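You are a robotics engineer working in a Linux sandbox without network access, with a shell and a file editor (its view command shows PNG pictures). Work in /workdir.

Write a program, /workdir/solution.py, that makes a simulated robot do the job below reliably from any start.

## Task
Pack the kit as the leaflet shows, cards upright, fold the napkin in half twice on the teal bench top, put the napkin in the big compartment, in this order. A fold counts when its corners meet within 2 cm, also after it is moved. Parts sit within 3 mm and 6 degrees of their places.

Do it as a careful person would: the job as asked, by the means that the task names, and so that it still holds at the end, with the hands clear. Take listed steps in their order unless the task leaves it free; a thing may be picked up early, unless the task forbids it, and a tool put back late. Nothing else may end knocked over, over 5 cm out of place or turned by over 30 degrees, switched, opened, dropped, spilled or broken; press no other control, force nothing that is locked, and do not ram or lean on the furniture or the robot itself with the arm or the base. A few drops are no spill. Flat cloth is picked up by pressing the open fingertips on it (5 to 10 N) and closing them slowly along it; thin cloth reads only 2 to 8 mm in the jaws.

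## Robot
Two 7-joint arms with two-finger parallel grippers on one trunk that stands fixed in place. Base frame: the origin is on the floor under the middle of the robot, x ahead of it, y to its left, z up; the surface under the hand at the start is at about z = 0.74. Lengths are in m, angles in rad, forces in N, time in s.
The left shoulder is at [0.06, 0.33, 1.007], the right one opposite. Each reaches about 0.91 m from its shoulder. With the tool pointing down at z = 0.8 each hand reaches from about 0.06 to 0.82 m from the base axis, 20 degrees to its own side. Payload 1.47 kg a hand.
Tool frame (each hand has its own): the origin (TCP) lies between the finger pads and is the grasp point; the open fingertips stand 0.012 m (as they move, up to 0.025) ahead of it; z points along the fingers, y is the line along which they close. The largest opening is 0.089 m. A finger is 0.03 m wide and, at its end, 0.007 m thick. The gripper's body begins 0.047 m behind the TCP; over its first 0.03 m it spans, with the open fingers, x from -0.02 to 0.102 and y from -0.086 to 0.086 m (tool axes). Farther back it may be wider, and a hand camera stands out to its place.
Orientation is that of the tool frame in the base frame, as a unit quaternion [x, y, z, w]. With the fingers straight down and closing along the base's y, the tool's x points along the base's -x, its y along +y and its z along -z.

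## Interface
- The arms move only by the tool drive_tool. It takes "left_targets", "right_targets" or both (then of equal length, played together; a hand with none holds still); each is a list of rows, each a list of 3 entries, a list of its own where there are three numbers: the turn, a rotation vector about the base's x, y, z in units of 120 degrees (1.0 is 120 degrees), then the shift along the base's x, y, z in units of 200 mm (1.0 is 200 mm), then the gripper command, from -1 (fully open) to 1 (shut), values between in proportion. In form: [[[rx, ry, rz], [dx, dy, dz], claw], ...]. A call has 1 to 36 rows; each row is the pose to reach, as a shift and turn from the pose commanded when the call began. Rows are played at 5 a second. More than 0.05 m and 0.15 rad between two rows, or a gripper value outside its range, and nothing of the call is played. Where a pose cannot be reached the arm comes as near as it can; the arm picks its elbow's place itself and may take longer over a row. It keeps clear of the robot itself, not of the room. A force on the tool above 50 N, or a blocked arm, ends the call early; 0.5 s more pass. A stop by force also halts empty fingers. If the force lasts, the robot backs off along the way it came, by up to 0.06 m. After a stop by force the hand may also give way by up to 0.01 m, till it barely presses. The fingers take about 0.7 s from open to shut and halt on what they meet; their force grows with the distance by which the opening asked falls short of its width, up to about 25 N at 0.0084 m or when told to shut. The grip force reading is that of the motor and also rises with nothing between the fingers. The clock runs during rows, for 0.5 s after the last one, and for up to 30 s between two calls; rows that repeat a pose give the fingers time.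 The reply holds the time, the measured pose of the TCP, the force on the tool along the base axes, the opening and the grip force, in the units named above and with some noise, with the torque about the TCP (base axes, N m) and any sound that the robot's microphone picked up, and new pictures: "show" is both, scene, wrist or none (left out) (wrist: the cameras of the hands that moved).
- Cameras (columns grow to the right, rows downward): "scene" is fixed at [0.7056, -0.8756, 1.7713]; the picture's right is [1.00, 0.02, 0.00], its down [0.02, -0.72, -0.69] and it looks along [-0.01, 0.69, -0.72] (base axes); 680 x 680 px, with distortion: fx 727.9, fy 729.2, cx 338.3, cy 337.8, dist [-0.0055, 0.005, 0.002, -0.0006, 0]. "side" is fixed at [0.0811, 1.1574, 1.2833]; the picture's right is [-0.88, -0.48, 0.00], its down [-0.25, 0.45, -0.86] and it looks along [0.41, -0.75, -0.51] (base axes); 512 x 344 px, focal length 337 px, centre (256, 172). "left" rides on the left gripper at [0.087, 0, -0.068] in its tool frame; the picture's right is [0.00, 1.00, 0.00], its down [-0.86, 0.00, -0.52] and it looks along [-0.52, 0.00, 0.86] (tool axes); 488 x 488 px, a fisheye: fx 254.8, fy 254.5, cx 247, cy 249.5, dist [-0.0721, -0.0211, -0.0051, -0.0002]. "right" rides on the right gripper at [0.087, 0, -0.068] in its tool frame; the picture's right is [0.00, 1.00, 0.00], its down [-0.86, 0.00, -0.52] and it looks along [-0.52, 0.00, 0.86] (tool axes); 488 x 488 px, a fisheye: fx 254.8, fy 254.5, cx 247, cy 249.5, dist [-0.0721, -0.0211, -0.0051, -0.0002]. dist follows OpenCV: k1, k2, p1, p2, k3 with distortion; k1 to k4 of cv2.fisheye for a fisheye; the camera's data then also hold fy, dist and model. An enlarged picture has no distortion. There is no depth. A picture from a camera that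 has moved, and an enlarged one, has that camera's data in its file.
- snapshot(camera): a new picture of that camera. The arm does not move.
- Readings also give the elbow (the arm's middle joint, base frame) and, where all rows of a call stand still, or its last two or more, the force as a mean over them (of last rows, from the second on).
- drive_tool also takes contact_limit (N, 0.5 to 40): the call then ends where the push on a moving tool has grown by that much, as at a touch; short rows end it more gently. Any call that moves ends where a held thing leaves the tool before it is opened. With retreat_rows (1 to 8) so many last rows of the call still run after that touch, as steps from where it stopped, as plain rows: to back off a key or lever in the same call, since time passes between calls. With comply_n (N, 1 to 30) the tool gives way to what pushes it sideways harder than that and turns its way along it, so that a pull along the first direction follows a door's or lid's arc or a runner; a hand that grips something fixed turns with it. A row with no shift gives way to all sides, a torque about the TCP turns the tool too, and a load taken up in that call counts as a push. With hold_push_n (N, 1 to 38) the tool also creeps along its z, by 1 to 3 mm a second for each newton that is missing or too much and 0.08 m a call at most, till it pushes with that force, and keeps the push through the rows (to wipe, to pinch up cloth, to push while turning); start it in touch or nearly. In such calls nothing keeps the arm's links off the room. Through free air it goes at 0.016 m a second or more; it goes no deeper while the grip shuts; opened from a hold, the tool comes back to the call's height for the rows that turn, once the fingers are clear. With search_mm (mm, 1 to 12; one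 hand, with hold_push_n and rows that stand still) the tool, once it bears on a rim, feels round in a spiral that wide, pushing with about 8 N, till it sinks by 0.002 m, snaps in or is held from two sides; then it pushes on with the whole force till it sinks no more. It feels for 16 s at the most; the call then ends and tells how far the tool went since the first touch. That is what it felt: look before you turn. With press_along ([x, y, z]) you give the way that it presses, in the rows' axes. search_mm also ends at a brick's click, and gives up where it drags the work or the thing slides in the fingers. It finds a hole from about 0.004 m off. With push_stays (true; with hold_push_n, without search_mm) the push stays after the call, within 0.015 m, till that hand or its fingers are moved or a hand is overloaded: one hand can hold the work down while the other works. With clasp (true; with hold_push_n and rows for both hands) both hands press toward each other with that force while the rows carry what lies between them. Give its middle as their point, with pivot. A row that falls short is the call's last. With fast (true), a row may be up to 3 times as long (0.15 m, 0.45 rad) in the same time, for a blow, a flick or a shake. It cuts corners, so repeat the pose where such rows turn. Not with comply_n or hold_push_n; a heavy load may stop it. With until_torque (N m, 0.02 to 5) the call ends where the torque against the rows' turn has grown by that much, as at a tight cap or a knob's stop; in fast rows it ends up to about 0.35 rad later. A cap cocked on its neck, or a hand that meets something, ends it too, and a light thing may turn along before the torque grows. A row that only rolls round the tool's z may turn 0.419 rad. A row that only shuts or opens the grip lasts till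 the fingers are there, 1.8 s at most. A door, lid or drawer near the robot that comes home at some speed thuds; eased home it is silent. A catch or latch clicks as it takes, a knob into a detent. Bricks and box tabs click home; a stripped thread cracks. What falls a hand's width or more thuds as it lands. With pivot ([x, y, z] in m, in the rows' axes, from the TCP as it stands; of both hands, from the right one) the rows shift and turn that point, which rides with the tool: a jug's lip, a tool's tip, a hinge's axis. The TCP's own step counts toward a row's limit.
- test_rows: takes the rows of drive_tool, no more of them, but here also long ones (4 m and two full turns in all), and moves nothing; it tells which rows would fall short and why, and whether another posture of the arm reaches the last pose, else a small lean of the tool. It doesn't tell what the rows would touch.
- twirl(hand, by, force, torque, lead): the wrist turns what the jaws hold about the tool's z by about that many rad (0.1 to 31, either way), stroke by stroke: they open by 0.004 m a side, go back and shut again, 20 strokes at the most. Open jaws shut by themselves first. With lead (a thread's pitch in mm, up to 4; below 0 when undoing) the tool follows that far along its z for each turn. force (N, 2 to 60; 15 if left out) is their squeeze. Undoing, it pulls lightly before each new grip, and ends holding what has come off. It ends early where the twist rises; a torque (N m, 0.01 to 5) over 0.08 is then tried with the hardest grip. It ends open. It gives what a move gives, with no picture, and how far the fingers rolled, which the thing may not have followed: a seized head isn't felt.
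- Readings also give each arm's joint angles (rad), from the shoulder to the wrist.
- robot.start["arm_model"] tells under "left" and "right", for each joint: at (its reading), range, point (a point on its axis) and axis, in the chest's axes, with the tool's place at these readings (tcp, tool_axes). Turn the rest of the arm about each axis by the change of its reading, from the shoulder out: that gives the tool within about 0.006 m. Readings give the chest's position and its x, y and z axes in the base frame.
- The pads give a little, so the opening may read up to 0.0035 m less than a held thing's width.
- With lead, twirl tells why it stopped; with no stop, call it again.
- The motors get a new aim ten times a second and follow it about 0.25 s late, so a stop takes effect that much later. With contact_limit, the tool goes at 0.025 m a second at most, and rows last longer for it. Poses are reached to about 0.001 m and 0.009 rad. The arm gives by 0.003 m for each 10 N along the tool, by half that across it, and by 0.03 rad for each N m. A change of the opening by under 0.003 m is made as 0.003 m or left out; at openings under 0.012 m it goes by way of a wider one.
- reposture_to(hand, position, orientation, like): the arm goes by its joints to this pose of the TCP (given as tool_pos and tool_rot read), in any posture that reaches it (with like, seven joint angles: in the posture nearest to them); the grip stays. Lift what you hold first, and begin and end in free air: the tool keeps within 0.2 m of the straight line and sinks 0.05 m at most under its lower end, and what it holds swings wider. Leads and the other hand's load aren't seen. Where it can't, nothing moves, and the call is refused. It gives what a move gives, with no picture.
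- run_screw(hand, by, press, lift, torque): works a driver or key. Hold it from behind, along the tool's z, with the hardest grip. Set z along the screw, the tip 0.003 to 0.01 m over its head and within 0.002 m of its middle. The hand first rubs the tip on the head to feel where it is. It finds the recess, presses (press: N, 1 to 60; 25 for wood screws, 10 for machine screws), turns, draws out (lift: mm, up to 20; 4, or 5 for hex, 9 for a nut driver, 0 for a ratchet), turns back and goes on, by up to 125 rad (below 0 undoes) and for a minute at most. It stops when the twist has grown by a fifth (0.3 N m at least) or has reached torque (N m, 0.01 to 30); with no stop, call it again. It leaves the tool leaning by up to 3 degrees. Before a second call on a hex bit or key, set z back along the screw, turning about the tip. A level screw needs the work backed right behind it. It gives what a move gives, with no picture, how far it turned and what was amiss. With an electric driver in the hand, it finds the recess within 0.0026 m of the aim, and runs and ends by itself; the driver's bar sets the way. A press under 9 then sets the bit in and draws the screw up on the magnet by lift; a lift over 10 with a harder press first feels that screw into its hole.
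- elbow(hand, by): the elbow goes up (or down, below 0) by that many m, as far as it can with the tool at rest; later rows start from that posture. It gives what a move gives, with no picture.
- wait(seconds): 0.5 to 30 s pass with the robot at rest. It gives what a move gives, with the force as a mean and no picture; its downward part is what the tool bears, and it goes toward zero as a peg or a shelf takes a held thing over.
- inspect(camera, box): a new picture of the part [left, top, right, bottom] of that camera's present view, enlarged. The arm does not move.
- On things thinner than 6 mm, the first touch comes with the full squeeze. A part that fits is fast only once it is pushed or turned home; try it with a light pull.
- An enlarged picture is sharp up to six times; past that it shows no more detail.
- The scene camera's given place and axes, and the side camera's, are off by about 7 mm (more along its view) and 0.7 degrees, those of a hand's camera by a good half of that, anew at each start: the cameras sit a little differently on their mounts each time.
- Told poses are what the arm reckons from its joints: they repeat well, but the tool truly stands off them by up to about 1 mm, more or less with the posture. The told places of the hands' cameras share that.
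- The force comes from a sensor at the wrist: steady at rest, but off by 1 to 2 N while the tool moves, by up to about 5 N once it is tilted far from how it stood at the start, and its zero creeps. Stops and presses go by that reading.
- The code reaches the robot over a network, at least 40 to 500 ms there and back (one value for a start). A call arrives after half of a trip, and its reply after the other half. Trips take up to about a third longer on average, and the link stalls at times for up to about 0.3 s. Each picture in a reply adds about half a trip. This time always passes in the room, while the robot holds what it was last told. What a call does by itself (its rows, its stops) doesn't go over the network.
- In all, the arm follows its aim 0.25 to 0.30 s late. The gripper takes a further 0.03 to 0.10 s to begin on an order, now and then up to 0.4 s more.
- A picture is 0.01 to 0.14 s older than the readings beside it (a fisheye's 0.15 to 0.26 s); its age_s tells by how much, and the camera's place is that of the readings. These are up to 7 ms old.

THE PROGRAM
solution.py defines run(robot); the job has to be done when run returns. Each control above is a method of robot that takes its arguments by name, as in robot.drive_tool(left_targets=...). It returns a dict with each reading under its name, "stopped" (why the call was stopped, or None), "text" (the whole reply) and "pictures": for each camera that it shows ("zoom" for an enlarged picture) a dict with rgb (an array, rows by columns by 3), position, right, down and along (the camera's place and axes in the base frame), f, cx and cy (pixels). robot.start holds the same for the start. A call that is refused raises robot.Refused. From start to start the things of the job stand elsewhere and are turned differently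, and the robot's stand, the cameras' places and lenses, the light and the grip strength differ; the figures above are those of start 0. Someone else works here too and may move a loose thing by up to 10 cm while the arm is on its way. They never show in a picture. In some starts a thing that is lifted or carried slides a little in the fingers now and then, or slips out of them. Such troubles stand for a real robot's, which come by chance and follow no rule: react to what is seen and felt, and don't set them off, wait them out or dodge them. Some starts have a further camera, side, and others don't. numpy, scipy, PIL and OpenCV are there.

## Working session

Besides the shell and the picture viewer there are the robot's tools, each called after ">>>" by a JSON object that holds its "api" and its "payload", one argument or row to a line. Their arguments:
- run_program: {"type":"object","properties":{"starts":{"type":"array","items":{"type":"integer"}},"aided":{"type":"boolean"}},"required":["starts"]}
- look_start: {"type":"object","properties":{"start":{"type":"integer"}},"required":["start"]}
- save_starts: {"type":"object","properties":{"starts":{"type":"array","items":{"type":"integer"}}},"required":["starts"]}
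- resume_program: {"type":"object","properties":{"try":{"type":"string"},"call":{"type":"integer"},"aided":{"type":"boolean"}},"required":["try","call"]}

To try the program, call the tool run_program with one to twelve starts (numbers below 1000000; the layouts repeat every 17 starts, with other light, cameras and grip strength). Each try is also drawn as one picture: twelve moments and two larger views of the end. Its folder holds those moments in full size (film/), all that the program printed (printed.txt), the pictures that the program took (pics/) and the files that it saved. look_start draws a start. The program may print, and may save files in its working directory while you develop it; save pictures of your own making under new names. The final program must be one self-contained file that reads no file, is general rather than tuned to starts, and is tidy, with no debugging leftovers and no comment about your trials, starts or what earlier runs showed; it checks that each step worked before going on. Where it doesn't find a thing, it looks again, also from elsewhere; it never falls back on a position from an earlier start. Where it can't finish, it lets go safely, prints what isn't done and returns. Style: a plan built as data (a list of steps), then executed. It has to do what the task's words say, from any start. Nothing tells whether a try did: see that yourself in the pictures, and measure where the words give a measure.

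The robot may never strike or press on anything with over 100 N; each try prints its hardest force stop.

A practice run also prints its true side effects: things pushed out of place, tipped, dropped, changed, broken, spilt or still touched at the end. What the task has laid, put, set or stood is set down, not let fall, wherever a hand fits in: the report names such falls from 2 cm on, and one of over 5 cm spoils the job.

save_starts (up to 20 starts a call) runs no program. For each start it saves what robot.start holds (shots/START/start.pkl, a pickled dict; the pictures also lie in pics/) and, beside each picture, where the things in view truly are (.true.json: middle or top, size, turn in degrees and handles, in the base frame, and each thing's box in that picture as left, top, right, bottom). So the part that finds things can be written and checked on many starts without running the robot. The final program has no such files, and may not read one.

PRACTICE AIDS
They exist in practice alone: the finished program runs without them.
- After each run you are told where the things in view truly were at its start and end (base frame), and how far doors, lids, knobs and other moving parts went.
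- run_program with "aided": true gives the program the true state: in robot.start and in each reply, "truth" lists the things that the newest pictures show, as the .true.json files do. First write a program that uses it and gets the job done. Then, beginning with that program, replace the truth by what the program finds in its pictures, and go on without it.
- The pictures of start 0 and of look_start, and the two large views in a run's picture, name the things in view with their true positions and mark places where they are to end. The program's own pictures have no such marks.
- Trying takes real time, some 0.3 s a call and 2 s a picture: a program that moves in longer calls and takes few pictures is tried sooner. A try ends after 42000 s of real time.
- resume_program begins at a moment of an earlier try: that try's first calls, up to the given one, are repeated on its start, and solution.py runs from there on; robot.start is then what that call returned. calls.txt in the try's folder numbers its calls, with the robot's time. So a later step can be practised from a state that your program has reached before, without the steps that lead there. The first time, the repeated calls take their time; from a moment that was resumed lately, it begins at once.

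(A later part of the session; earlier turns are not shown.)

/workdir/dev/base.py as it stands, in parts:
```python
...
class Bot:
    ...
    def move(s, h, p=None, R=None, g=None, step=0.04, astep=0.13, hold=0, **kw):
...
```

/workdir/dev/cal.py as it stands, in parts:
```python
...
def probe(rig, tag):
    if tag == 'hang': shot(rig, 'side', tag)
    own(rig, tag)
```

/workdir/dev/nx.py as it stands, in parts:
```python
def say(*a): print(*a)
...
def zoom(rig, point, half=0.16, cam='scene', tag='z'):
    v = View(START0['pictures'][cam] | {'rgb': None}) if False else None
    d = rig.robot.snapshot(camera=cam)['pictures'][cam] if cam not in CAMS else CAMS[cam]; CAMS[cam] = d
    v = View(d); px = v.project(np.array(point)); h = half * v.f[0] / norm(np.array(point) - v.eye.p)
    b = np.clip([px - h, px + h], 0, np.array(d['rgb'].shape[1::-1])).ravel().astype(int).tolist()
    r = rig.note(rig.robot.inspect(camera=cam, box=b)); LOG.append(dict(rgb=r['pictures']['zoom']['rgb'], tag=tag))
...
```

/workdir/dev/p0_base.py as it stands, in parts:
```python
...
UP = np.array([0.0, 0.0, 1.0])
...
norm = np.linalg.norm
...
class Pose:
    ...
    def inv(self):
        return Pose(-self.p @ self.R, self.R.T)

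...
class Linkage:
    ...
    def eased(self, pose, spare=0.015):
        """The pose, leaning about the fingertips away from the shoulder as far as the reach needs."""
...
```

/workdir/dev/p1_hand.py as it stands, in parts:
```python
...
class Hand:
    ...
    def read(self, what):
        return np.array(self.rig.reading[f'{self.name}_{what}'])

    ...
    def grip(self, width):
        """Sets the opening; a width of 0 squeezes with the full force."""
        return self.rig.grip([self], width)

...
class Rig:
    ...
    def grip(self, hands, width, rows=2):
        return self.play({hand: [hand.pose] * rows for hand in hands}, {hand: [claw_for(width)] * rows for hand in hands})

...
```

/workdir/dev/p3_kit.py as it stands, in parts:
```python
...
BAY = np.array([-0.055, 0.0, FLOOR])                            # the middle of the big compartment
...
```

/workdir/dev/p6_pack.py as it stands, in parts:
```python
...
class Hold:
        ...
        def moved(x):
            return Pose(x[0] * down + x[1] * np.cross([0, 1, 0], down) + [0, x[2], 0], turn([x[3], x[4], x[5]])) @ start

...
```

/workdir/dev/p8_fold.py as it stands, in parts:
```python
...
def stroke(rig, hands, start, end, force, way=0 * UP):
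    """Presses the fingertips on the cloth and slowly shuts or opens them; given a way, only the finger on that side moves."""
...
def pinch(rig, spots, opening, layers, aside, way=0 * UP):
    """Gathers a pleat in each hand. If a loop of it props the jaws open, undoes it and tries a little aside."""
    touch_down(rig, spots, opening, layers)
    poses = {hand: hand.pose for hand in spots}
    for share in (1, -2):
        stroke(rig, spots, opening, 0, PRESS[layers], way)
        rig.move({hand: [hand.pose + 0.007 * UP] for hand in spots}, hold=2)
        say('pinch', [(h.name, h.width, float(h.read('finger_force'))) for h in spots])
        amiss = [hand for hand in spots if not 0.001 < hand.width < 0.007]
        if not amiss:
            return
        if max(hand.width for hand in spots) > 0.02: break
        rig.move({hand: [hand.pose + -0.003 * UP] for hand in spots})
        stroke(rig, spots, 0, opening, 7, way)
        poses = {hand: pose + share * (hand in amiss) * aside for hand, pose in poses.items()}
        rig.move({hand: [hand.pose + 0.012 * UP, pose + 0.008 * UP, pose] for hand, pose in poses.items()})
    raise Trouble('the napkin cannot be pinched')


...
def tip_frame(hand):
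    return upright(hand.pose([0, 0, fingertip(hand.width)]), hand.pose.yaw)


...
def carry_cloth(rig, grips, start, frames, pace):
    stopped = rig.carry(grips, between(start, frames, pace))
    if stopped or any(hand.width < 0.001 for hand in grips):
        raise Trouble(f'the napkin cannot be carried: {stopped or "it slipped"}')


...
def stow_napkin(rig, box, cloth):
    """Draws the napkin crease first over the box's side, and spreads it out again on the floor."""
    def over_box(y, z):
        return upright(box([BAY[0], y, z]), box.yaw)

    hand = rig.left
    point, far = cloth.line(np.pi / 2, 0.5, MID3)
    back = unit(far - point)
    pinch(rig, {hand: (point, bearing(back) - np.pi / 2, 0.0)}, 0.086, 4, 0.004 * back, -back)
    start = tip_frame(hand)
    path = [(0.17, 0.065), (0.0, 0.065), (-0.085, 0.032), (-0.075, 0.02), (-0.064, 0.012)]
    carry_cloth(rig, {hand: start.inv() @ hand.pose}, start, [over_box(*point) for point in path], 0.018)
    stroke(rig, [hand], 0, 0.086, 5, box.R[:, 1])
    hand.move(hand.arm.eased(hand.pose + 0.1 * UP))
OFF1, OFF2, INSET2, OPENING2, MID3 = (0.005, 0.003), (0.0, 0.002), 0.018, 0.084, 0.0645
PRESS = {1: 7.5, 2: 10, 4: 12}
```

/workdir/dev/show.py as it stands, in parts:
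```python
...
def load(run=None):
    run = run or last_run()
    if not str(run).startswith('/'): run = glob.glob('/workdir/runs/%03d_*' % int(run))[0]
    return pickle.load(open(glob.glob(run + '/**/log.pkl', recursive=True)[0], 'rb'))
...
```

```bash
cd /workdir; cat dev/p7_napkin.py dev/nx.py dev/e6.py dev/e8.py dev/res.py dev/cal.py dev/pk.py dev/k1.py dev/dbg.py b.sh
```

```text
# ---------------------------------------------------------------- the napkin

class Cloth:
    """The napkin's outline on the bench."""

    def __init__(self, outline):
        self.outline = outline
        middle, _, angle = cv2.minAreaRect((outline[:, :2] / MM).astype(np.float32))
        self.frame = upright([middle[0] * MM, middle[1] * MM, BENCH], rad(angle))

    def facing(self, angle):
        """Its frame, with x along the side nearest to this heading."""
        return upright(self.frame.p, angle + wrap(self.frame.yaw - angle, np.pi / 2))

    def corners(self, angle):
        """Its corners in that frame's order: back right, front right, front left, back left."""
        local = self.facing(angle).inv()(self.outline)
        return np.array([self.outline[np.argsort(local @ [x, y, 0])[-2:]].mean(0)
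                         for x, y in ((-1, -1), (1, -1), (1, 1), (-1, 1))])

    def sides(self, angle):
        """The lengths of its two sides along the heading, and of the two across it."""
        points = self.corners(angle)
        return norm(points - np.roll(points, -1, 0), axis=1)[[0, 2, 1, 3]].reshape(2, 2)

    def line(self, angle, share, inset):
        """Two points inset from its edges on a line along the heading, at this share of its width from the right."""
        points = self.corners(angle)
        back, front = points[:2] + share * (points[:1:-1] - points[:2])
        frame = upright((back + front) / 2, bearing(front - back))
        x, y, _ = frame.inv()(self.outline).T
        near = (abs(y) < 0.015) & (abs(x) > 0.35 * norm(front - back))
        ends = [np.median(x[near & (x * side > 0)]) if (near & (x * side > 0)).any()
                else side * norm(front - back) / 2 for side in (-1, 1)]
        return frame([[ends[0] + inset, 0, 0], [ends[1] - inset, 0, 0]])


def find_cloth(view, height=0.002):
    """The outline of the red and white check in one picture, or None."""
    def disc(cells):
        return cv2.getStructuringElement(cv2.MORPH_ELLIPSE, (cells, cells))

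    chart = Chart([view], view.eye.p - 0.5, view.eye.p + 0.5, 0.0015)
    (tone, seen), = chart.seen(height)
    plain = seen & (tone[..., 1] > -0.13)
    red = cv2.morphologyEx((plain & (tone[..., 0] > 0.6)).astype(np.uint8), cv2.MORPH_OPEN, disc(3))
    check = cv2.morphologyEx(cv2.morphologyEx(red, cv2.MORPH_CLOSE, disc(25)), cv2.MORPH_OPEN, disc(25))
    if not check.any():
        return None
    white = np.percentile(tone[..., 0][check > 0], 10)
    cloth = (plain & (tone[..., 0] > 0.6 * white)).astype(np.uint8) & cv2.dilate(check, disc(45)) & cv2.dilate(red, disc(33))
    cloth = cv2.morphologyEx(cv2.morphologyEx(cloth, cv2.MORPH_CLOSE, disc(3)), cv2.MORPH_OPEN, np.ones((3, 3)))
    cells = max(cv2.findContours(cloth, cv2.RETR_EXTERNAL, cv2.CHAIN_APPROX_NONE)[0], key=cv2.contourArea)
    return Cloth(chart.grid[cells[:, 0, 1], cells[:, 0, 0]]) if cv2.contourArea(cells) * chart.cell ** 2 > 0.008 else None
def say(*a): print(*a)
def C(rig): return np.array(things(rig.reading)['napkin']['own_corners'])
def rel(rig, tag, along, across=None):
    """corner offsets from c0 in (along, across); order c0 c1 c2 c3"""
    c = C(rig); across = np.cross(UP, along) if across is None else across
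    d = c - c[0]; pairs = [norm(c[i] - c[j]) for i in range(4) for j in range(i)]
    d = d[[3, 2, 1]]; print(f'{tag:8s} (2nd,3rd,bottom) along', (d @ along * 1000).round(), 'across', (d @ across * 1000).round(), 'max', round(max(pairs) * 1000), things(rig.reading)['napkin']['lies_open'], round(rig.reading['clock']))
def strip_state(rig, tag):
    c = C(rig); a = unit((c[0] + c[3] - c[1] - c[2]) * [1, 1, 0]); b = np.cross(UP, a)
    offs = [c[3] - c[0], c[2] - c[1]]
    print(f'{tag:8s} lower-top (along, across): A', (np.array([offs[0] @ a, offs[0] @ b]) * 1000).round(1), 'B', (np.array([offs[1] @ a, offs[1] @ b]) * 1000).round(1), 'len', round(norm(c[0] - c[1]) * 1000), round(norm(c[3] - c[2]) * 1000))
    return a, b, offs
def probe(rig, tag, hands, way):
    c = C(rig); along = -UP if tag == 'hang' else -way; across = np.cross(UP, -way)
    if norm(c[0] - c[1]) > 0.2:
        print(f'{tag:8s} lower-top (along, across): A', (np.array([-(c[3] - c[0]) @ across, (c[3] - c[0]) @ along]) * 1000).round(), 'B', (np.array([-(c[2] - c[1]) @ across, (c[2] - c[1]) @ along]) * 1000).round())
    else: rel(rig, tag, along, across)
def rectify(v, f, w, h, cell=0.0005, z=0.002):
    xs = np.arange(-w / 2, w / 2, cell); ys = np.arange(h / 2, -h / 2, -cell)
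    return sample(v.rgb, v.project(f(np.stack([*np.meshgrid(xs, ys), np.full((len(ys), len(xs)), z)], -1))))
def snap(rig, cloth, angle, w=0.38, h=0.22):
    LOG.append(dict(rgb=rectify(rig.left.look(cloth.outline), cloth.facing(angle), w, h), tag='rect'))

def napkin_steps(rig, box, cloth, steps):
    for step in steps:
        cloth = step(rig, box, cloth)
        if step is fold_first: strip_state(rig, 'fold 1'); snap(rig, cloth, rad(30))
        if step is fold_second: rel(rig, 'fold 2', cloth.facing(rad(15)).R[:, 0]); snap(rig, cloth, rad(15), 0.22, 0.22)
        if step is stow_napkin:
            rig.left.grip(OPEN); rig.left.go(rig.left.arm.eased(overhead(box(BAY), -0.4, 0.22)), hold=3)
            LOG.append(dict(rgb=rectify(rig.left.look(), box @ Pose(BAY), 0.24, 0.24), tag='rect')); rel(rig, 'stowed', box.R[:, 1])
        if cloth: print(step.__name__, (cloth.sides(rad(30)) * 1000).round().ravel(), round(rig.reading['clock']))
def zoom(rig, point, half=0.16, cam='scene', tag='z'):
    v = View(START0['pictures'][cam] | {'rgb': None}) if False else None
    d = rig.robot.snapshot(camera=cam)['pictures'][cam] if cam not in CAMS else CAMS[cam]; CAMS[cam] = d
    v = View(d); px = v.project(np.array(point)); h = half * v.f[0] / norm(np.array(point) - v.eye.p)
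    b = np.clip([px - h, px + h], 0, np.array(d['rgb'].shape[1::-1])).ravel().astype(int).tolist()
    r = rig.note(rig.robot.inspect(camera=cam, box=b)); LOG.append(dict(rgb=r['pictures']['zoom']['rgb'], tag=tag))
CAMS = {}
def run(robot):
    rig = Rig(robot); L, R = rig.left, rig.right
    for k in rig.hands: k.reposture(k.rest)
    box = calib(L)
    try: napkin_steps(rig, box, see_napkin(rig, box([0, 0.36, 0])), (draw_napkin_near, fold_first, fold_second, stow_napkin))
    finally: dump()
def run(robot):
    rig = resumed(robot); L, R = rig.left, rig.right
    L.fix = np.array([1.403,-2.353,-3.31,1.895,-3.08,6.692])/1000; box = upright([0.5824,-0.0573,BENCH], 0.0374)
    try: napkin_steps(rig, box, find_cloth(L.look()), (fold_second, turn_to_box, stow_napkin))
    finally: dump()

START0 = {'stopped': None, 'clock': 0.0, 'left_tool_pos': [0.3725, 0.1199, 1.0827], 'left_tool_rot': [0.0, 1.0, 0.0, 0.0], 'left_contact_force': [0.0, 0.0, 0.0], 'left_wrist_torque': [0.0, 0.0, 0.0], 'left_gripper_width': 0.0889, 'left_finger_force': 0.0, 'left_joint angles': [1.061, -0.374, -0.379, 2.051, -0.138, 1.442, -2.417], 'left_elbow': [0.0471, 0.393, 1.298], 'right_tool_pos': [0.4061, -0.2218, 1.0324], 'right_tool_rot': [0.001, 1.0, 0.0, 0.0], 'right_contact_force': [0.0, 0.0, 0.0], 'right_wrist_torque': [0.0, 0.0, 0.0], 'right_gripper_width': 0.0889, 'right_finger_force': 0.1, 'right_joint angles': [1.365, -0.642, -0.817, 2.215, -0.457, 1.417, -2.405], 'right_elbow': [0.068, -0.4811, 1.2629], 'chest position': [-0.0001, -0.0001, 1.0068], 'chest axes': [[1.0, 0.0004, 0.0], [-0.0004, 1.0, 0.0], [0.0, 0.0, 1.0]], 'pictures': {'left': {'position': [0.2871, 0.1188, 1.1507], 'right': [-0.0014, 1.0, 0.0014], 'down': [0.8567, 0.0005, 0.5157], 'along': [0.5157, 0.0019, -0.8567], 'f': 254.8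, 'cx': 247.0, 'cy': 249.5, 'fy': 254.5, 'dist': [-0.0721, -0.0211, -0.0051, -0.0002], 'model': 'fisheye', 'age_s': 0.206, 'rgb': None}, 'right': {'position': [0.3203, -0.222, 1.101], 'right': [0.0008, 1.0, 0.0006], 'down': [0.8566, -0.0009, 0.5161], 'along': [0.5161, 0.0001, -0.8566], 'f': 254.8, 'cx': 247.0, 'cy': 249.5, 'fy': 254.5, 'dist': [-0.0721, -0.0211, -0.0051, -0.0002], 'model': 'fisheye', 'age_s': 0.208, 'rgb': None}}, 'arm_model': {'left': {'at': [1.06099, -0.37437, -0.37943, 2.05129, -0.13701, 1.44234, -2.41815], 'range': [[-3.05433, 3.05433], [-2.02458, 2.05949], [-3.05433, 3.05433], [-0.05236, 3.15905], [-3.05433, 3.05433], [-1.65806, 3.10669], [-3.05433, 3.05433]], 'point': [[0.06, 0.33, 0.0], [0.06, 0.33, 0.0], [0.0077, 0.4235, 0.2727], [0.0468, 0.3934, 0.2905], [0.3158, 0.17, 0.3225], [0.3158, 0.17, 0.3225], [0.3727, 0.1197, 0.2254]], 'axis': [[0.0, 0.0, -1.0], [0.8728, 0.4881, 0.0], [0.1785, -0.3192, -0.9307], [0.6425, 0.7542, -0.1354], [-0.7433, 0.6564, 0.129], [0.6619, 0.7496, 0.0], [0.0006, -0.0006, 1.0]], 'slides': [False, False, False, False, False, False, False], 'tcp': [0.3727, 0.1198, 0.0756], 'tool_axes': [[-1.0, -0.0001, 0.0006], [-0.0001, 1.0, 0.0006], [-0.0006, 0.0006, -1.0]]}, 'right': {'at': [1.36502, -0.64193, -0.81664, 2.21517, -0.45728, 1.41686, -2.40541], 'range': [[-3.05433, 3.05433], [-2.02458, 2.05949], [-3.05433, 3.05433], [-0.05236, 3.15905], [-3.05433, 3.05433], [-1.65806, 3.10669], [-3.05433, 3.05433]], 'point': [[0.06, -0.33, 0.0], [0.06, -0.33, 0.0], [0.0242, -0.5017, 0.2347], [0.0675, -0.4813, 0.2562], [0.3496, -0.2728, 0.2723], [0.3496, -0.2728, 0.2723], [0.406, -0.2219, 0.1753]], 'axis': [[0.0, 0.0, 1.0], [-0.9789, 0.2044, 0.0], [-0.1223, -0.5861, 0.801], [-0.5509, 0.7114, 0.4364], [0.7335, 0.6622, -0.1535], [-0.6701, 0.7423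, 0.0001], [-0.0002, 0.0, -1.0]], 'slides': [False, False, False, False, False, False, False], 'tcp': [0.4059, -0.2219, 0.0255], 'tool_axes': [[-1.0, 0.0018, 0.0002], [0.0018, 1.0, 0.0], [-0.0002, 0.0, -1.0]]}}}
def resumed(robot):
    now = dict(robot.start); robot.start = START0; rig = Rig(robot); rig.note(now)
    for h in rig.hands:
        h.lens.rgb = np.zeros((488, 488, 3), np.uint8); h.claw = claw_for(h.width) if h.width > 0.012 else 1.0
    return rig
def calib(h):
    h.go(viewpoint([0.58, 0.15 * h.side, BENCH], -0.3 * h.side, rad(20), 0.45), hold=2); box = find_box(h.look())
    az = h.arm.azimuth(box.p); V = []
    for yaw, tilt, dist, du in ((0, 31, .36, -.04), (-45, 15, .3, -0.05), (45, 15, .3, -0.05), (0, 45, .3, 0.08), (0, 20, .22, -0.02)):
        h.move(viewpoint(box([du, 0, 0.02]), az + rad(yaw), rad(tilt), dist), hold=2); V.append(h.look(box(corners([-.18, -.12, .02], [.18, .12, .03]))))
    h.grip(0.06); v = h.look(h.pose(corners([-.015, -.04, -.01], [.015, .04, .025])))
    h.fix, box, met = solve_mount(V, v, box); print("fix", (h.fix * 1000).round(3).tolist(), "box", box.p.round(4).tolist(), round(box.yaw, 4))
    h.go(h.rest); del LOG[-7:]; return box
def shot(rig, cam='scene', tag=None):
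    try: r = rig.note(rig.robot.snapshot(camera=cam)); LOG.append(dict(rgb=r['pictures'][cam]['rgb'], tag=tag or cam))
    except rig.robot.Refused: pass
def own(rig, tag):
    if 'truth' in rig.reading and 'napkin' in things(rig.reading):
        t = things(rig.reading)['napkin']; print(tag, (np.array(t['own_corners']) * 1000).round().astype(int).tolist(), t['lies_open'])
def probe(rig, tag):
    if tag == 'hang': shot(rig, 'side', tag)
    own(rig, tag)
TN={'divider':'box divider','garlic bulb':'garlic bulb','salt pot':'salt pot','vinegar bottle':'vinegar bottle','tamper':'wooden tamper','dill jar':'dill seed jar','mustard jar':'mustard seed jar','chilli jar':'chilli flake jar','peppercorn jar':'peppercorn jar','gift card':'gift card','price ticket':'kit price ticket'}
SAID = []
def say(*a):
    f = lambda v: f'{v:.4f}' if isinstance(v, float) and 0 < abs(v) < 0.01 else f'{v:.2f}' if isinstance(v, float) else np.array2string(v, precision=1, floatmode='fixed', separator=',').replace(' ', '') if isinstance(v, np.ndarray) else str(v)
    SAID.append(f'{len(LOG):3d} ' + ' '.join(map(f, a))); open('said.txt', 'w').write('\n'.join(SAID) + '\n')
def probe(pk, part, hand, held):
    LOG[-1]['held'] = (held.p, held.R); LOG[-1]['part'] = part.name
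    r = pk.rig.reading
    if 'truth' in r and TN[part.name] in things(r):
        t = things(r)[TN[part.name]]; c = (hand.pose @ held)([0, 0, part.height / 2])
        say('  true-believed', (np.array(t['centre']) - c) * 1000, 'tilt', t['tilt'])

def aftermath(pk):
    rig = pk.rig; rig.note(rig.robot.wait(seconds=2))
    for h in rig.hands: h.look()
    r = rig.note(rig.robot.snapshot(camera='scene')); LOG.append(dict(rgb=r['pictures']['scene']['rgb'], tag='scene'))
def run(robot):
    rig = Rig(robot); pk = Packer(rig)
    try:
        for h in rig.hands: h.reposture(h.rest)
        pk.calibrate('left'); pk.calibrate('right'); pk.survey()
        for n in pk.parts: pk.pack(n)
        for h in rig.hands: h.park()
    except Trouble as e: print('TROUBLE', e); aftermath(pk)
    finally: dump()


# ---- dev only
import pickle
LOG = []
TAG = ['']
_look = Hand.look
def look(self, *a, **k):
    v = _look(self, *a, **k)
    import sys
    LOG.append(dict(rgb=v.rgb, tag=TAG[0] or sys._getframe(1).f_code.co_name, hand=self.name, told=(v.told.p, v.told.R), tcp=(v.tcp.p, v.tcp.R), f=v.f, c=v.c, model=v.model, k=v.k,
                    width=v.width, fix=self.fix.copy(), truth=self.rig.reading.get('truth'), joints=self.read('joint angles'), meas=(self.pose.p, self.pose.R), clock=self.rig.reading.get('clock')))
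    return v
Hand.look = look
def dump(): pickle.dump(LOG, open('log.pkl', 'wb'))
def things(r): return {t['name']: t for t in (r['truth']['things'] if isinstance(r['truth'], dict) else r['truth'])}
np.set_printoptions(precision=4, suppress=True, linewidth=160)
#!/bin/bash
# dev build: parts + debug hooks + experiment files
cd /workdir; cat dev/p[0-9]_*.py dev/dbg.py "$@" > solution.py; python3 -m py_compile solution.py
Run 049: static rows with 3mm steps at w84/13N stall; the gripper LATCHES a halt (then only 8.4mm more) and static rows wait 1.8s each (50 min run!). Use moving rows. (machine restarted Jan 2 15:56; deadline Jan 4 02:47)
```

```bash
cd /workdir; ls runs | tail -15; cat runs/041_start6/printed.txt | cut -c1-200; echo; cat runs/041_start0/printed.txt | cut -c1-200; echo; cat runs/049_start6/printed.txt | cut -c1-200;  echo; cat runs/050_start6/printed.txt | cut -c1-200; sed -n '/def fold_second/,/^def /p' dev/old_fold2.py
```

```text
038_start15
038_start16
039_start0
040_start0
041_start0
041_start6
042_start6
043_start6
044_start6
045_start6
046_start6
047_start6
048_start6
049_start6
050_start6
fix [1.403, -2.353, -3.31, 1.895, -3.08, 6.692] box [0.5824, -0.0573, 0.74] 0.0374
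drag None
draw_napkin_near [305. 302. 310. 311.] 83
pinch None [('right', 0.0021, 24.7), ('left', 0.0021, 27.8)]
taut 0.2817 1.5
hang     lower-top (along, across): A [-5.  4.] B [-6.  1.]
laid     lower-top (along, across): A [-5. -1.] B [-6. -6.]
fold 1   lower-top (along, across): A [-5.5 -1.4] B [-5.8 -5.9] len 318 318
fold_first [320. 317. 155. 156.] 154
pinch None [('right', 0.0028, 28.0), ('left', 0.0028, 27.8)]
hang     along [ 0.  8. 19.  2.] across [  0.  -4. -15.  -5.] max 28 0.07 194
laid     along [ 0. -6.  8. -1.] across [  0.  -6. -15.  -3.] max 17 0.25 200
 UNWIND left False [-35. -57.  52. 150.  34.  46. 112.] [-35. -57.  52. 150.  34.  46. 112.]
fold 2   along [ 0. -5.  7.  1.] across [  0.  -5. -15.  -3.] max 17 0.26 229
fold_second [153. 156. 160. 161.] 229
pinch None [('left', 0.0032, 28.1)]
hang     along [ 0. 46. 33. 11.] across [ 0.  5. -2. -2.] max 57 0.1 257
laid     along [ 0.  5. 12.  1.] across [  0.   4. -11.  -2.] max 17 0.18 263
stowed   along [ 0.  4. 12.  1.] across [  0.   3. -12.  -2.] max 17 0.2 275

fix [-0.121, 0.828, -4.708, 3.537, -2.117, 0.71] box [0.6451, 0.0637, 0.74] 0.0157
drag None
draw_napkin_near [305. 302. 311. 309.] 68
pinch None [('right', 0.002, 25.2), ('left', 0.002, 24.0)]
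taut 0.2802 2.05
hang     lower-top (along, across): A [-6.  4.] B [-9. -3.]
laid     lower-top (along, across): A [-6. -0.] B [-5. -1.]
fold 1   lower-top (along, across): A [-6.2  1.2] B [-5.  -0.6] len 318 317
fold_first [317. 321. 155. 147.] 130
pinch None [('right', 0.0027, 24.9), ('left', 0.0095, 24.8)]
hang     along [ 0. -7. 36. 32.] across [  0.  22. -87. -79.] max 117 0.09 172
Traceback (most recent call last):
  File "solution.py", line 1540, in run
    try: napkin_steps(rig, box, see_napkin(rig, box([0, 0.36, 0])), (draw_napkin_near, fold_first, fold_second, stow_napkin))
         ~~~~~~~~~~~~^^^^^^^^^^^^^^^^^^^^^^^^^^^^^^^^^^^^^^^^^^^^^^^^^^^^^^^^^^^^^^^^^^^^^^^^^^^^^^^^^^^^^^^^^^^^^^^^^^^^^^^^
  File "solution.py", line 1529, in napkin_steps
    cloth = step(rig, box, cloth)
  File "solution.py", line 1454, in fold_second
    hang_and_lay(rig, rig.hands, pair_frame(rig), length, crease, way, ROLLS2)
    ~~~~~~~~~~~~^^^^^^^^^^^^^^^^^^^^^^^^^^^^^^^^^^^^^^^^^^^^^^^^^^^^^^^^^^^^^^
  File "solution.py", line 1407, in hang_and_lay
    assert not stopped, stopped
           ^^^^^^^^^^^
AssertionError: out of reach: row 21 (row 21: the arm is stretched; short by 0.018 m and 0.052 rad)

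fold 1   lower-top (along, across): A [-3.7 -2.5] B [-4.1 -1.1] len 318 318
top middle - aimed 1.5
pinch [('right', 0.0276, 9.7), ('left', 0.07, 8.6)]
pinch [('right', 0.0721, 6.6), ('left', 0.0717, 8.6)]
pinch [('right', 0.0731, 4.6), ('left', 0.0724, 4.0)]
pinch [('right', 0.008, 18.1), ('left', 0.0724, 8.2)]
Traceback (most recent call last):
  File "solution.py", line 1595, in run
    napkin_steps(rig, box, cloth, (fold_second, turn_to_box, stow_napkin))
    ~~~~~~~~~~~~^^^^^^^^^^^^^^^^^^^^^^^^^^^^^^^^^^^^^^^^^^^^^^^^^^^^^^^^^^
  File "solution.py", line 1568, in napkin_steps
    cloth = step(rig, box, cloth)
  File "solution.py", line 1479, in fold_second
    pinch(rig, {rig.right: (right, yaw + np.pi, -rad(4)), rig.left: (left, yaw, -rad(4))}, OPENING2, 2, 0.003 * along)
    ~~~~~^^^^^^^^^^^^^^^^^^^^^^^^^^^^^^^^^^^^^^^^^^^^^^^^^^^^^^^^^^^^^^^^^^^^^^^^^^^^^^^^^^^^^^^^^^^^^^^^^^^^^^^^^^^^^
  File "solution.py", line 1352, in pinch
    raise Trouble('the napkin cannot be pinched')
<run_path>.Trouble: the napkin cannot be pinched

 stroke [(0.0088, 16.6, 10.9), (0.0046, 2.7, 11.3)] 199.3
pinch [('right', 0.0077, 13.5), ('left', 0.0028, 28.1)]
 stroke [(0.0843, 2.5, 7.0), (0.0847, 2.7, 6.6)] 209.1
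 stroke [(0.0084, 13.5, 10.2), (0.0038, 4.5, 11.1)] 224.3
pinch [('right', 0.0073, 9.7), ('left', 0.0035, 3.4)]
 stroke [(0.0843, 2.1, 6.8), (0.0851, 3.3, 8.1)] 233.9
Traceback (most recent call last):
  File "solution.py", line 1596, in run
    try: napkin_steps(rig, box, find_cloth(L.look()), (fold_second, turn_to_box, stow_napkin))
         ~~~~~~~~~~~~^^^^^^^^^^^^^^^^^^^^^^^^^^^^^^^^^^^^^^^^^^^^^^^^^^^^^^^^^^^^^^^^^^^^^^^^^
  File "solution.py", line 1572, in napkin_steps
    cloth = step(rig, box, cloth)
  File "solution.py", line 1482, in fold_second
    pinch(rig, {rig.right: (right, yaw + np.pi, -rad(2)), rig.left: (left, yaw, 0.0)}, OPENING2, 2, 0.003 * along)
    ~~~~~^^^^^^^^^^^^^^^^^^^^^^^^^^^^^^^^^^^^^^^^^^^^^^^^^^^^^^^^^^^^^^^^^^^^^^^^^^^^^^^^^^^^^^^^^^^^^^^^^^^^^^^^^
  File "solution.py", line 1355, in pinch
    raise Trouble('the napkin cannot be pinched')
<run_path>.Trouble: the napkin cannot be pinched
def fold_second(rig, box, cloth):
    length = cloth.sides(rad(120))[1].mean() / 2
    right, left = cloth.line(rad(120), 0.5, INSET2)
    yaw = bearing(left - right)
    assert pinch(rig, {rig.right: (right, yaw + np.pi, -LEAN), rig.left: (left, yaw, -LEAN)}, OPENING2, 2)
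    crease = upright([0.52, wall_line(box) + 0.135, BENCH + 0.006], rad(120))
    way = crease.R[:, 1]
    hang_and_lay(rig, rig.hands, pair_frame(rig), length, crease, way, ROLLS2)
    let_go(rig, rig.hands, way)
    return see_napkin(rig, crease.p - 0.08 * way, 0.3)


def stow_napkin(rig, box, cloth):
```

```bash
cd /workdir; python3 - <<'E'
s=open('dev/p8_fold.py').read()
s=s.replace("for share in (1, -2):","for share in (1, -2, 3, -4):")
s=s.replace("(0.0, 0.002), 0.018, 0.084, 0.0645","(0.0, 0.002), 0.018, 0.054, 0.0645")
s=s.replace("""        amiss = [hand for""","""        if min(float(h.read('finger_force')) for h in spots) < 15:
            rig.grip(spots, 0); say('again', [(h.name, h.width, float(h.read('finger_force'))) for h in spots])
        amiss = [hand for""")
open('dev/p8_fold.py','w').write(s)
s=open('dev/e6.py').read()
s=s.replace("fold_second, stow_napkin","fold_second, turn_to_box, stow_napkin")
open('dev/e6.py','w').write(s)
E
./b.sh dev/cal.py dev/nx.py dev/res.py dev/e8.py
```

```text
(no output)
```

>>> {"api": "resume_program", "payload": {
  "try": "049_start6",
  "call": 86,
  "aided": true
}}

```text
start 6: the program ran to its end; ended at 303 s after 65 calls; force stops 0; side effects: none; picture: runs/051_start6/film.png
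truly, at the start (base frame, m): gift box middle [0.583, -0.058, 0.758], turned -88.0 degrees; dill seed jar middle [0.415, -0.346, 0.773], turned 85.0 degrees; mustard seed jar middle [0.558, -0.281, 0.773], turned 135.0 degrees; chilli flake jar middle [0.852, -0.201, 0.773], turned -104.0 degrees; peppercorn jar middle [0.643, -0.349, 0.773], turned 100.0 degrees; garlic bulb middle [0.716, -0.377, 0.766], turned 59.0 degrees; salt pot middle [0.292, -0.299, 0.769], turned -120.0 degrees; vinegar bottle middle [0.54, -0.346, 0.793], turned -172.0 degrees; wooden tamper middle [0.341, -0.135, 0.785], turned 136.0 degrees; box divider middle [0.584, -0.217, 0.767], turned 0.0 degrees; gift card middle [0.754, -0.216, 0.773], turned 0.0 degrees; kit price ticket middle [0.841, -0.297, 0.769], turned -97.0 degrees; napkin middle [0.631, 0.345, 0.742], its own corners [[0.456, 0.475, 0.741], [0.501, 0.172, 0.741], [0.806, 0.211, 0.741], [0.759, 0.523, 0.741]], 92% lying open; teal bench top top [0.613, 0.09, 0.74], turned -90.0 degrees; big compartment top [0.527, -0.06, 0.746], turned -88.0 degrees; divider rack middle [0.639, -0.217, 0.748], turned 0.0 degrees
truly, at the end (base frame, m): gift box middle [0.583, -0.058, 0.758], turned -88.0 degrees; dill seed jar middle [0.415, -0.346, 0.773], turned 85.0 degrees; mustard seed jar middle [0.558, -0.281, 0.773], turned 135.0 degrees; chilli flake jar middle [0.852, -0.201, 0.773], turned -104.0 degrees; peppercorn jar middle [0.643, -0.349, 0.773], turned 100.0 degrees; garlic bulb middle [0.716, -0.377, 0.766], turned 59.0 degrees; salt pot middle [0.292, -0.299, 0.769], turned -120.0 degrees; vinegar bottle middle [0.54, -0.346, 0.793], turned -172.0 degrees; wooden tamper middle [0.341, -0.135, 0.785], turned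 136.0 degrees; box divider middle [0.584, -0.217, 0.767], turned 0.0 degrees; gift card middle [0.754, -0.216, 0.773], turned 0.0 degrees; kit price ticket middle [0.841, -0.297, 0.769], turned -97.0 degrees; napkin middle [0.521, -0.081, 0.752], its own corners [[0.444, 0.001, 0.748], [0.442, -0.015, 0.747], [0.445, -0.014, 0.747], [0.443, -0.025, 0.749]], 24% lying open; teal bench top top [0.613, 0.09, 0.74], turned -90.0 degrees; big compartment top [0.527, -0.06, 0.746], turned -88.0 degrees; divider rack middle [0.639, -0.217, 0.748], turned 0.0 degrees
 stroke [(0.0049, 3.4, 10.8), (0.0032, 12.2, 6.8)] 196.7
pinch [('right', 0.0024, 27.3), ('left', 0.0032, 12.4)]
again [('right', 0.0024, 27.7), ('left', 0.0032, 12.2)]
hang     (2nd,3rd,bottom) along [ 4. 23. 10.] across [ -5. -18.  -7.] max 37 0.07 205
laid     (2nd,3rd,bottom) along [-0.  6. -7.] across [ -4. -16.  -6.] max 17 0.23 210
fold 2   (2nd,3rd,bottom) along [ 0. 16.  3.] across [-3. -7.  3.] max 18 0.27 235
fold_second [151. 168. 153. 160.] 235
slide None
turn_to_box [160. 151. 152. 170.] 262
 stroke [(0.0038, 28.4, 12.6)] 278.0
pinch [('left', 0.0038, 28.0)]
 stroke [(0.0864, 2.0, 5.3)] 292.5
stowed   (2nd,3rd,bottom) along [-26. -15. -16.] across [ 2. -0.  3.] max 26 0.24 302
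```

```bash
cd /workdir; python3 dev/rc.py 051 z,rect 420; cat dev/rc.py
```

```text
import sys; sys.path.insert(0,'/workdir/dev')
from show import *
L=load(sys.argv[1] if len(sys.argv)>1 and sys.argv[1]!='-' else None); tags=(sys.argv[2] if len(sys.argv)>2 else 'rect').split(',')
ims=[l['rgb'] for l in L if l['tag'] in tags]; H=int(sys.argv[3]) if len(sys.argv)>3 else 400
ims=[cv2.resize(i,(int(i.shape[1]*H/i.shape[0]),H),interpolation=cv2.INTER_AREA) for i in ims]
rows=[[]]
for i in ims:
    if sum(j.shape[1] for j in rows[-1])+i.shape[1]>1600: rows.append([])
    rows[-1].append(i)
rows=[np.hstack(r) for r in rows]; W=max(r.shape[1] for r in rows)
cv2.imwrite('/tmp/m1.png',np.vstack([np.pad(r,((0,0),(0,W-r.shape[1]),(0,0))) for r in rows])[...,::-1])
```

View /tmp/m1.png

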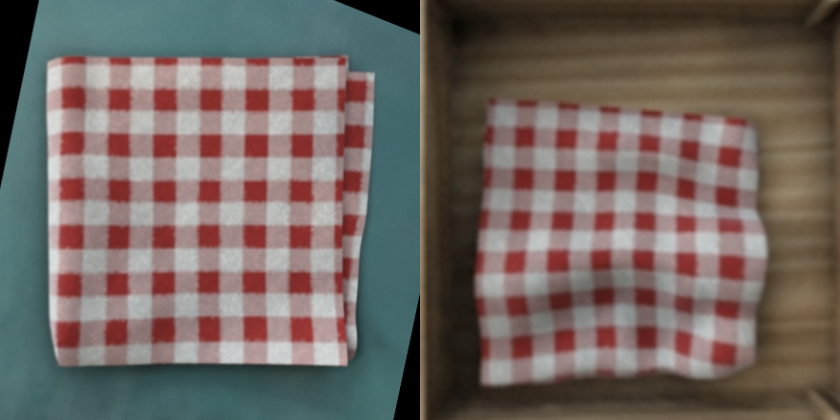

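```bash
cd /workdir; tail -32 runs/051_start6/calls.txt | cut -c1-110; cat dev/e9.py
```

```text
120 235.9 s inspect
121 238.0 s drive_tool
122 239.2 s drive_tool
123 240.9 s drive_tool
124 242.6 s drive_tool
125 244.2 s drive_tool
126 245.9 s drive_tool
127 252.5 s drive_tool
128 253.8 s drive_tool
129 255.6 s drive_tool
130 257.3 s drive_tool
131 258.9 s drive_tool
132 260.4 s drive_tool
133 262.1 s drive_tool
134 262.5 s snapshot
135 264.8 s drive_tool
136 265.9 s drive_tool
137 267.2 s drive_tool
138 268.5 s drive_tool
139 270.0 s drive_tool
140 271.7 s drive_tool
141 278.0 s drive_tool
142 279.6 s drive_tool
143 286.8 s drive_tool
144 292.5 s drive_tool
145 294.1 s drive_tool
146 295.4 s drive_tool
147 297.0 s drive_tool
148 298.6 s drive_tool
149 300.2 s drive_tool
150 302.1 s drive_tool
151 302.4 s snapshot
def stroke(L, w0, w1, back, N, lead=7):
    big = max(w0, w1)
    ramp = np.concatenate([np.linspace(big, big - 0.018, 7), np.linspace(big - 0.018, 0.014, int((big - 0.032) / 0.006) + 2)[1:], [0]])
    widths = np.concatenate([np.full(lead - 1, w0), ramp if w0 > w1 else ramp[::-1], np.full(3, w1)])
    p0 = L.pose
    return L.play([p0 + (w0 - w) / 2 * back for w in widths], [claw_for(w) for w in widths], hold_push_n=N, press_along=[0, 0, -1])
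def run(robot):
    rig = resumed(robot); L, R = rig.left, rig.right
    L.fix = np.array([1.403,-2.353,-3.31,1.895,-3.08,6.692])/1000; box = upright([0.5824,-0.0573,BENCH], 0.0374)
    W, N, MID = 0.087, 13, 0.059
    try:
        cloth = find_cloth(L.look()); point, far = cloth.line(rad(90), 0.5, MID); back = unit(far - point)
        touch_down(rig, {L: (point, bearing(back) - np.pi / 2, 0.0)}, W, 4)
        for k in range(3):
            print(stroke(L, W, 0, back, N), L.width, L.read('finger_force')); rel(rig, 'gathered', back)
            L.move(L.pose + 0.008 * UP, hold=2); print(L.width, L.read('finger_force')); rel(rig, 'raised', back)
            if L.width < 0.007: break
            L.move(L.pose + -0.004 * UP); print(stroke(L, 0, W, back, 8, 4)); rel(rig, 'undone', back); zoom(rig, point, 0.12)
            L.move(L.pose + 0.008 * UP, L.pose + (0.008 * UP + 0.005 * back), L.pose + (0.005 * back + 0.004 * UP))
        frame = upright(L.pose([0, 0, fingertip(0)]), L.pose.yaw); grip = frame.inv() @ L.pose
        def at(y, z): return upright(box([BAY[0], y, z]), box.yaw)
        print(rig.carry({L: grip}, between(frame, [at(0.17, 0.065), at(0.0, 0.065)], 0.02)), L.width)
        rel(rig, 'over', back)
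        print(rig.carry({L: grip}, between(at(0.0, 0.065), [at(-0.085, 0.032), at(-0.075, 0.02), at(-0.064, 0.012)], 0.015)))
        rel(rig, 'laid', back); zoom(rig, box(BAY), 0.12)
        print(stroke(L, 0, W, -back, 8, 4))
        L.move(L.arm.eased(L.pose + 0.1 * UP)); L.grip(OPEN)
        L.go(L.arm.eased(overhead(box(BAY), -0.5, 0.25)), hold=3)
        LOG.append(dict(rgb=rectify(L.look(), box @ Pose(BAY), 0.24, 0.24), tag='rect')); rel(rig, 'stowed', back)
    finally: dump()
```

```bash
cd /workdir; python3 - <<'E'
s=open('dev/p8_fold.py').read()
a=s.index("    start = tip_frame(hand)\n    path")
b=s.index("OFF1, OFF2, INSET2")
s=s[:a]+'''    probe(rig, 'pinched', [hand], -back)
    start = tip_frame(hand)
    path = [(0.18, 0.065), (0.08, 0.065), (0.0, 0.032), (0.01, 0.02), (0.022, 0.012)]
    carry_cloth(rig, {hand: start.inv() @ hand.pose}, start, [over_box(*point) for point in path], 0.018)
    probe(rig, 'landed', [hand], -box.R[:, 1]); zoom(rig, box(BAY), 0.12)
    stroke(rig, [hand], 0, 0.086, 7, -box.R[:, 1])
    probe(rig, 'undone', [hand], -box.R[:, 1]); zoom(rig, box(BAY), 0.12)
    hand.move(hand.arm.eased(hand.pose + 0.1 * UP))
'''+s[b:]
open('dev/p8_fold.py','w').write(s)
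s=open('dev/e8.py').read().replace("(fold_second, turn_to_box, stow_napkin)","(stow_napkin,)")
open('dev/e9.py','w').write(s)
E
./b.sh dev/cal.py dev/nx.py dev/res.py dev/e9.py
```

```text
(no output)
```

>>> {"api": "resume_program", "payload": {
  "try": "051_start6",
  "call": 133,
  "aided": true
}}

```text
start 6: the program ran to its end; ended at 303 s after 21 calls; force stops 0; side effects: none; picture: runs/052_start6/film.png
truly, at the start (base frame, m): gift box middle [0.583, -0.058, 0.758], turned -88.0 degrees; dill seed jar middle [0.415, -0.346, 0.773], turned 85.0 degrees; mustard seed jar middle [0.558, -0.281, 0.773], turned 135.0 degrees; chilli flake jar middle [0.852, -0.201, 0.773], turned -104.0 degrees; peppercorn jar middle [0.643, -0.349, 0.773], turned 100.0 degrees; garlic bulb middle [0.716, -0.377, 0.766], turned 59.0 degrees; salt pot middle [0.292, -0.299, 0.769], turned -120.0 degrees; vinegar bottle middle [0.54, -0.346, 0.793], turned -172.0 degrees; wooden tamper middle [0.341, -0.135, 0.785], turned 136.0 degrees; box divider middle [0.584, -0.217, 0.767], turned 0.0 degrees; gift card middle [0.754, -0.216, 0.773], turned 0.0 degrees; kit price ticket middle [0.841, -0.297, 0.769], turned -97.0 degrees; napkin middle [0.631, 0.345, 0.742], its own corners [[0.456, 0.475, 0.741], [0.501, 0.172, 0.741], [0.806, 0.211, 0.741], [0.759, 0.523, 0.741]], 92% lying open; teal bench top top [0.613, 0.09, 0.74], turned -90.0 degrees; big compartment top [0.527, -0.06, 0.746], turned -88.0 degrees; divider rack middle [0.639, -0.217, 0.748], turned 0.0 degrees
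truly, at the end (base frame, m): gift box middle [0.583, -0.058, 0.758], turned -88.0 degrees; dill seed jar middle [0.415, -0.346, 0.773], turned 85.0 degrees; mustard seed jar middle [0.558, -0.281, 0.773], turned 135.0 degrees; chilli flake jar middle [0.852, -0.201, 0.773], turned -104.0 degrees; peppercorn jar middle [0.643, -0.349, 0.773], turned 100.0 degrees; garlic bulb middle [0.716, -0.377, 0.766], turned 59.0 degrees; salt pot middle [0.292, -0.299, 0.769], turned -120.0 degrees; vinegar bottle middle [0.54, -0.346, 0.793], turned -172.0 degrees; wooden tamper middle [0.341, -0.135, 0.785], turned 136.0 degrees; box divider middle [0.584, -0.217, 0.767], turned 0.0 degrees; gift card middle [0.754, -0.216, 0.773], turned 0.0 degrees; kit price ticket middle [0.841, -0.297, 0.769], turned -97.0 degrees; napkin middle [0.523, -0.049, 0.752], its own corners [[0.442, 0.013, 0.75], [0.444, 0.02, 0.747], [0.447, 0.026, 0.747], [0.446, 0.013, 0.749]], 25% lying open; teal bench top top [0.613, 0.09, 0.74], turned -90.0 degrees; big compartment top [0.527, -0.06, 0.746], turned -88.0 degrees; divider rack middle [0.639, -0.217, 0.748], turned 0.0 degrees
 stroke [(0.0038, 28.0, 11.2)] 277.9
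pinch [('left', 0.0038, 27.8)]
pinched  (2nd,3rd,bottom) along [-2. 13. -3.] across [-2. -6.  3.] max 18 0.15 280
landed   (2nd,3rd,bottom) along [-1. 11.  4.] across [-3. -4. -1.] max 12 0.16 285
 stroke [(0.0864, 3.8, 7.5)] 292.1
undone   (2nd,3rd,bottom) along [-0. 13.  7.] across [-4. -5. -2.] max 14 0.25 292
stowed   (2nd,3rd,bottom) along [-0. 13.  7.] across [-4. -5. -2.] max 14 0.25 302
```

```bash
cd /workdir; python3 dev/rc.py 052 z,rect 420
```

```text
(no output)
```

View /tmp/m1.png

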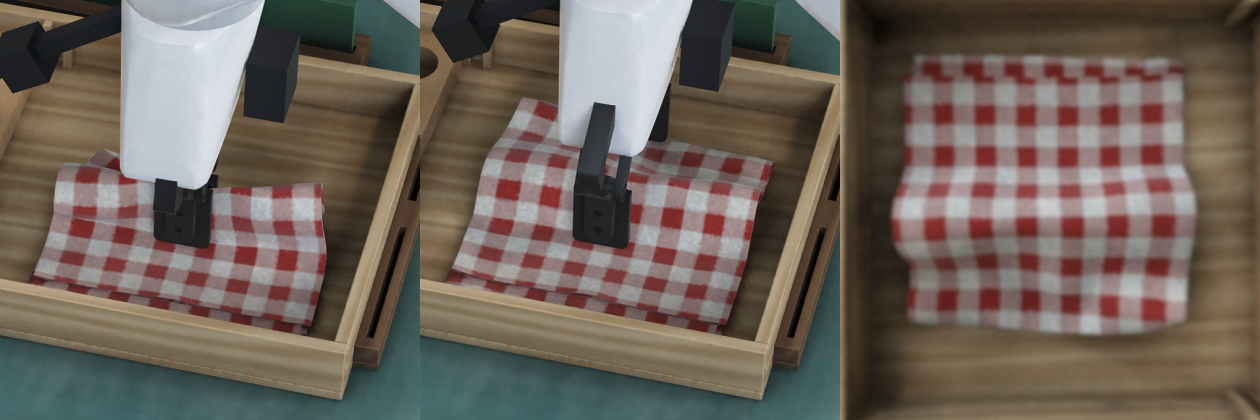

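```bash
cd /workdir; for f in runs/03[1-8]_start*/said.txt; do n=$(grep -c survey $f); echo -n "$(basename $(dirname $f)):$n "; done; echo; ls runs/038_start15; python3 - <<'E'
import pickle,glob,numpy as np
for d in sorted(glob.glob('runs/03[1-8]_start*')):
    try: L=pickle.load(open(d+'/log.pkl','rb'))
    except Exception as e: continue
    first={}; moved={}
    for i,l in enumerate(L):
        t=l.get('truth')
        if not t: continue
        for th in (t['things'] if isinstance(t,dict) else t):
            c=np.array(th.get('centre',th.get('top',[0,0,0])))
            if th['name'] not in first: first[th['name']]=c
            dd=np.linalg.norm(c-first[th['name']])
            if dd>0.015 and th['name'] not in moved: moved[th['name']]=(i,round(dd,3),round(c[2]-first[th['name']][2],3))
    print(d[5:],{k:v for k,v in moved.items() if abs(v[2])<0.003 and v[1]<0.13})
E
```

```text
031_start1:1 032_start10:1 032_start11:1 032_start2:1 032_start3:1 032_start4:1 032_start9:1 033_start0:6 033_start10:1 033_start11:1 033_start2:1 033_start3:1 033_start5:1 034_start4:1 034_start5:1 035_start4:1 035_start5:1 036_start0:1 036_start11:1 036_start12:1 036_start6:1 036_start7:2 036_start8:1 037_start0:1 037_start13:1 037_start6:1 037_start8:1 038_start0:1 038_start14:1 038_start15:1 038_start16:1 
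calls.txt
film.png
log.pkl
printed.txt
said.txt
solution.py
031_start1 {}
032_start10 {}
032_start11 {}
032_start2 {}
032_start3 {}
033_start10 {'salt pot': (30, np.float64(0.114), np.float64(0.0))}
034_start4 {}
034_start5 {}
035_start4 {}
035_start5 {}
036_start8 {}
037_start0 {}
038_start15 {}
```

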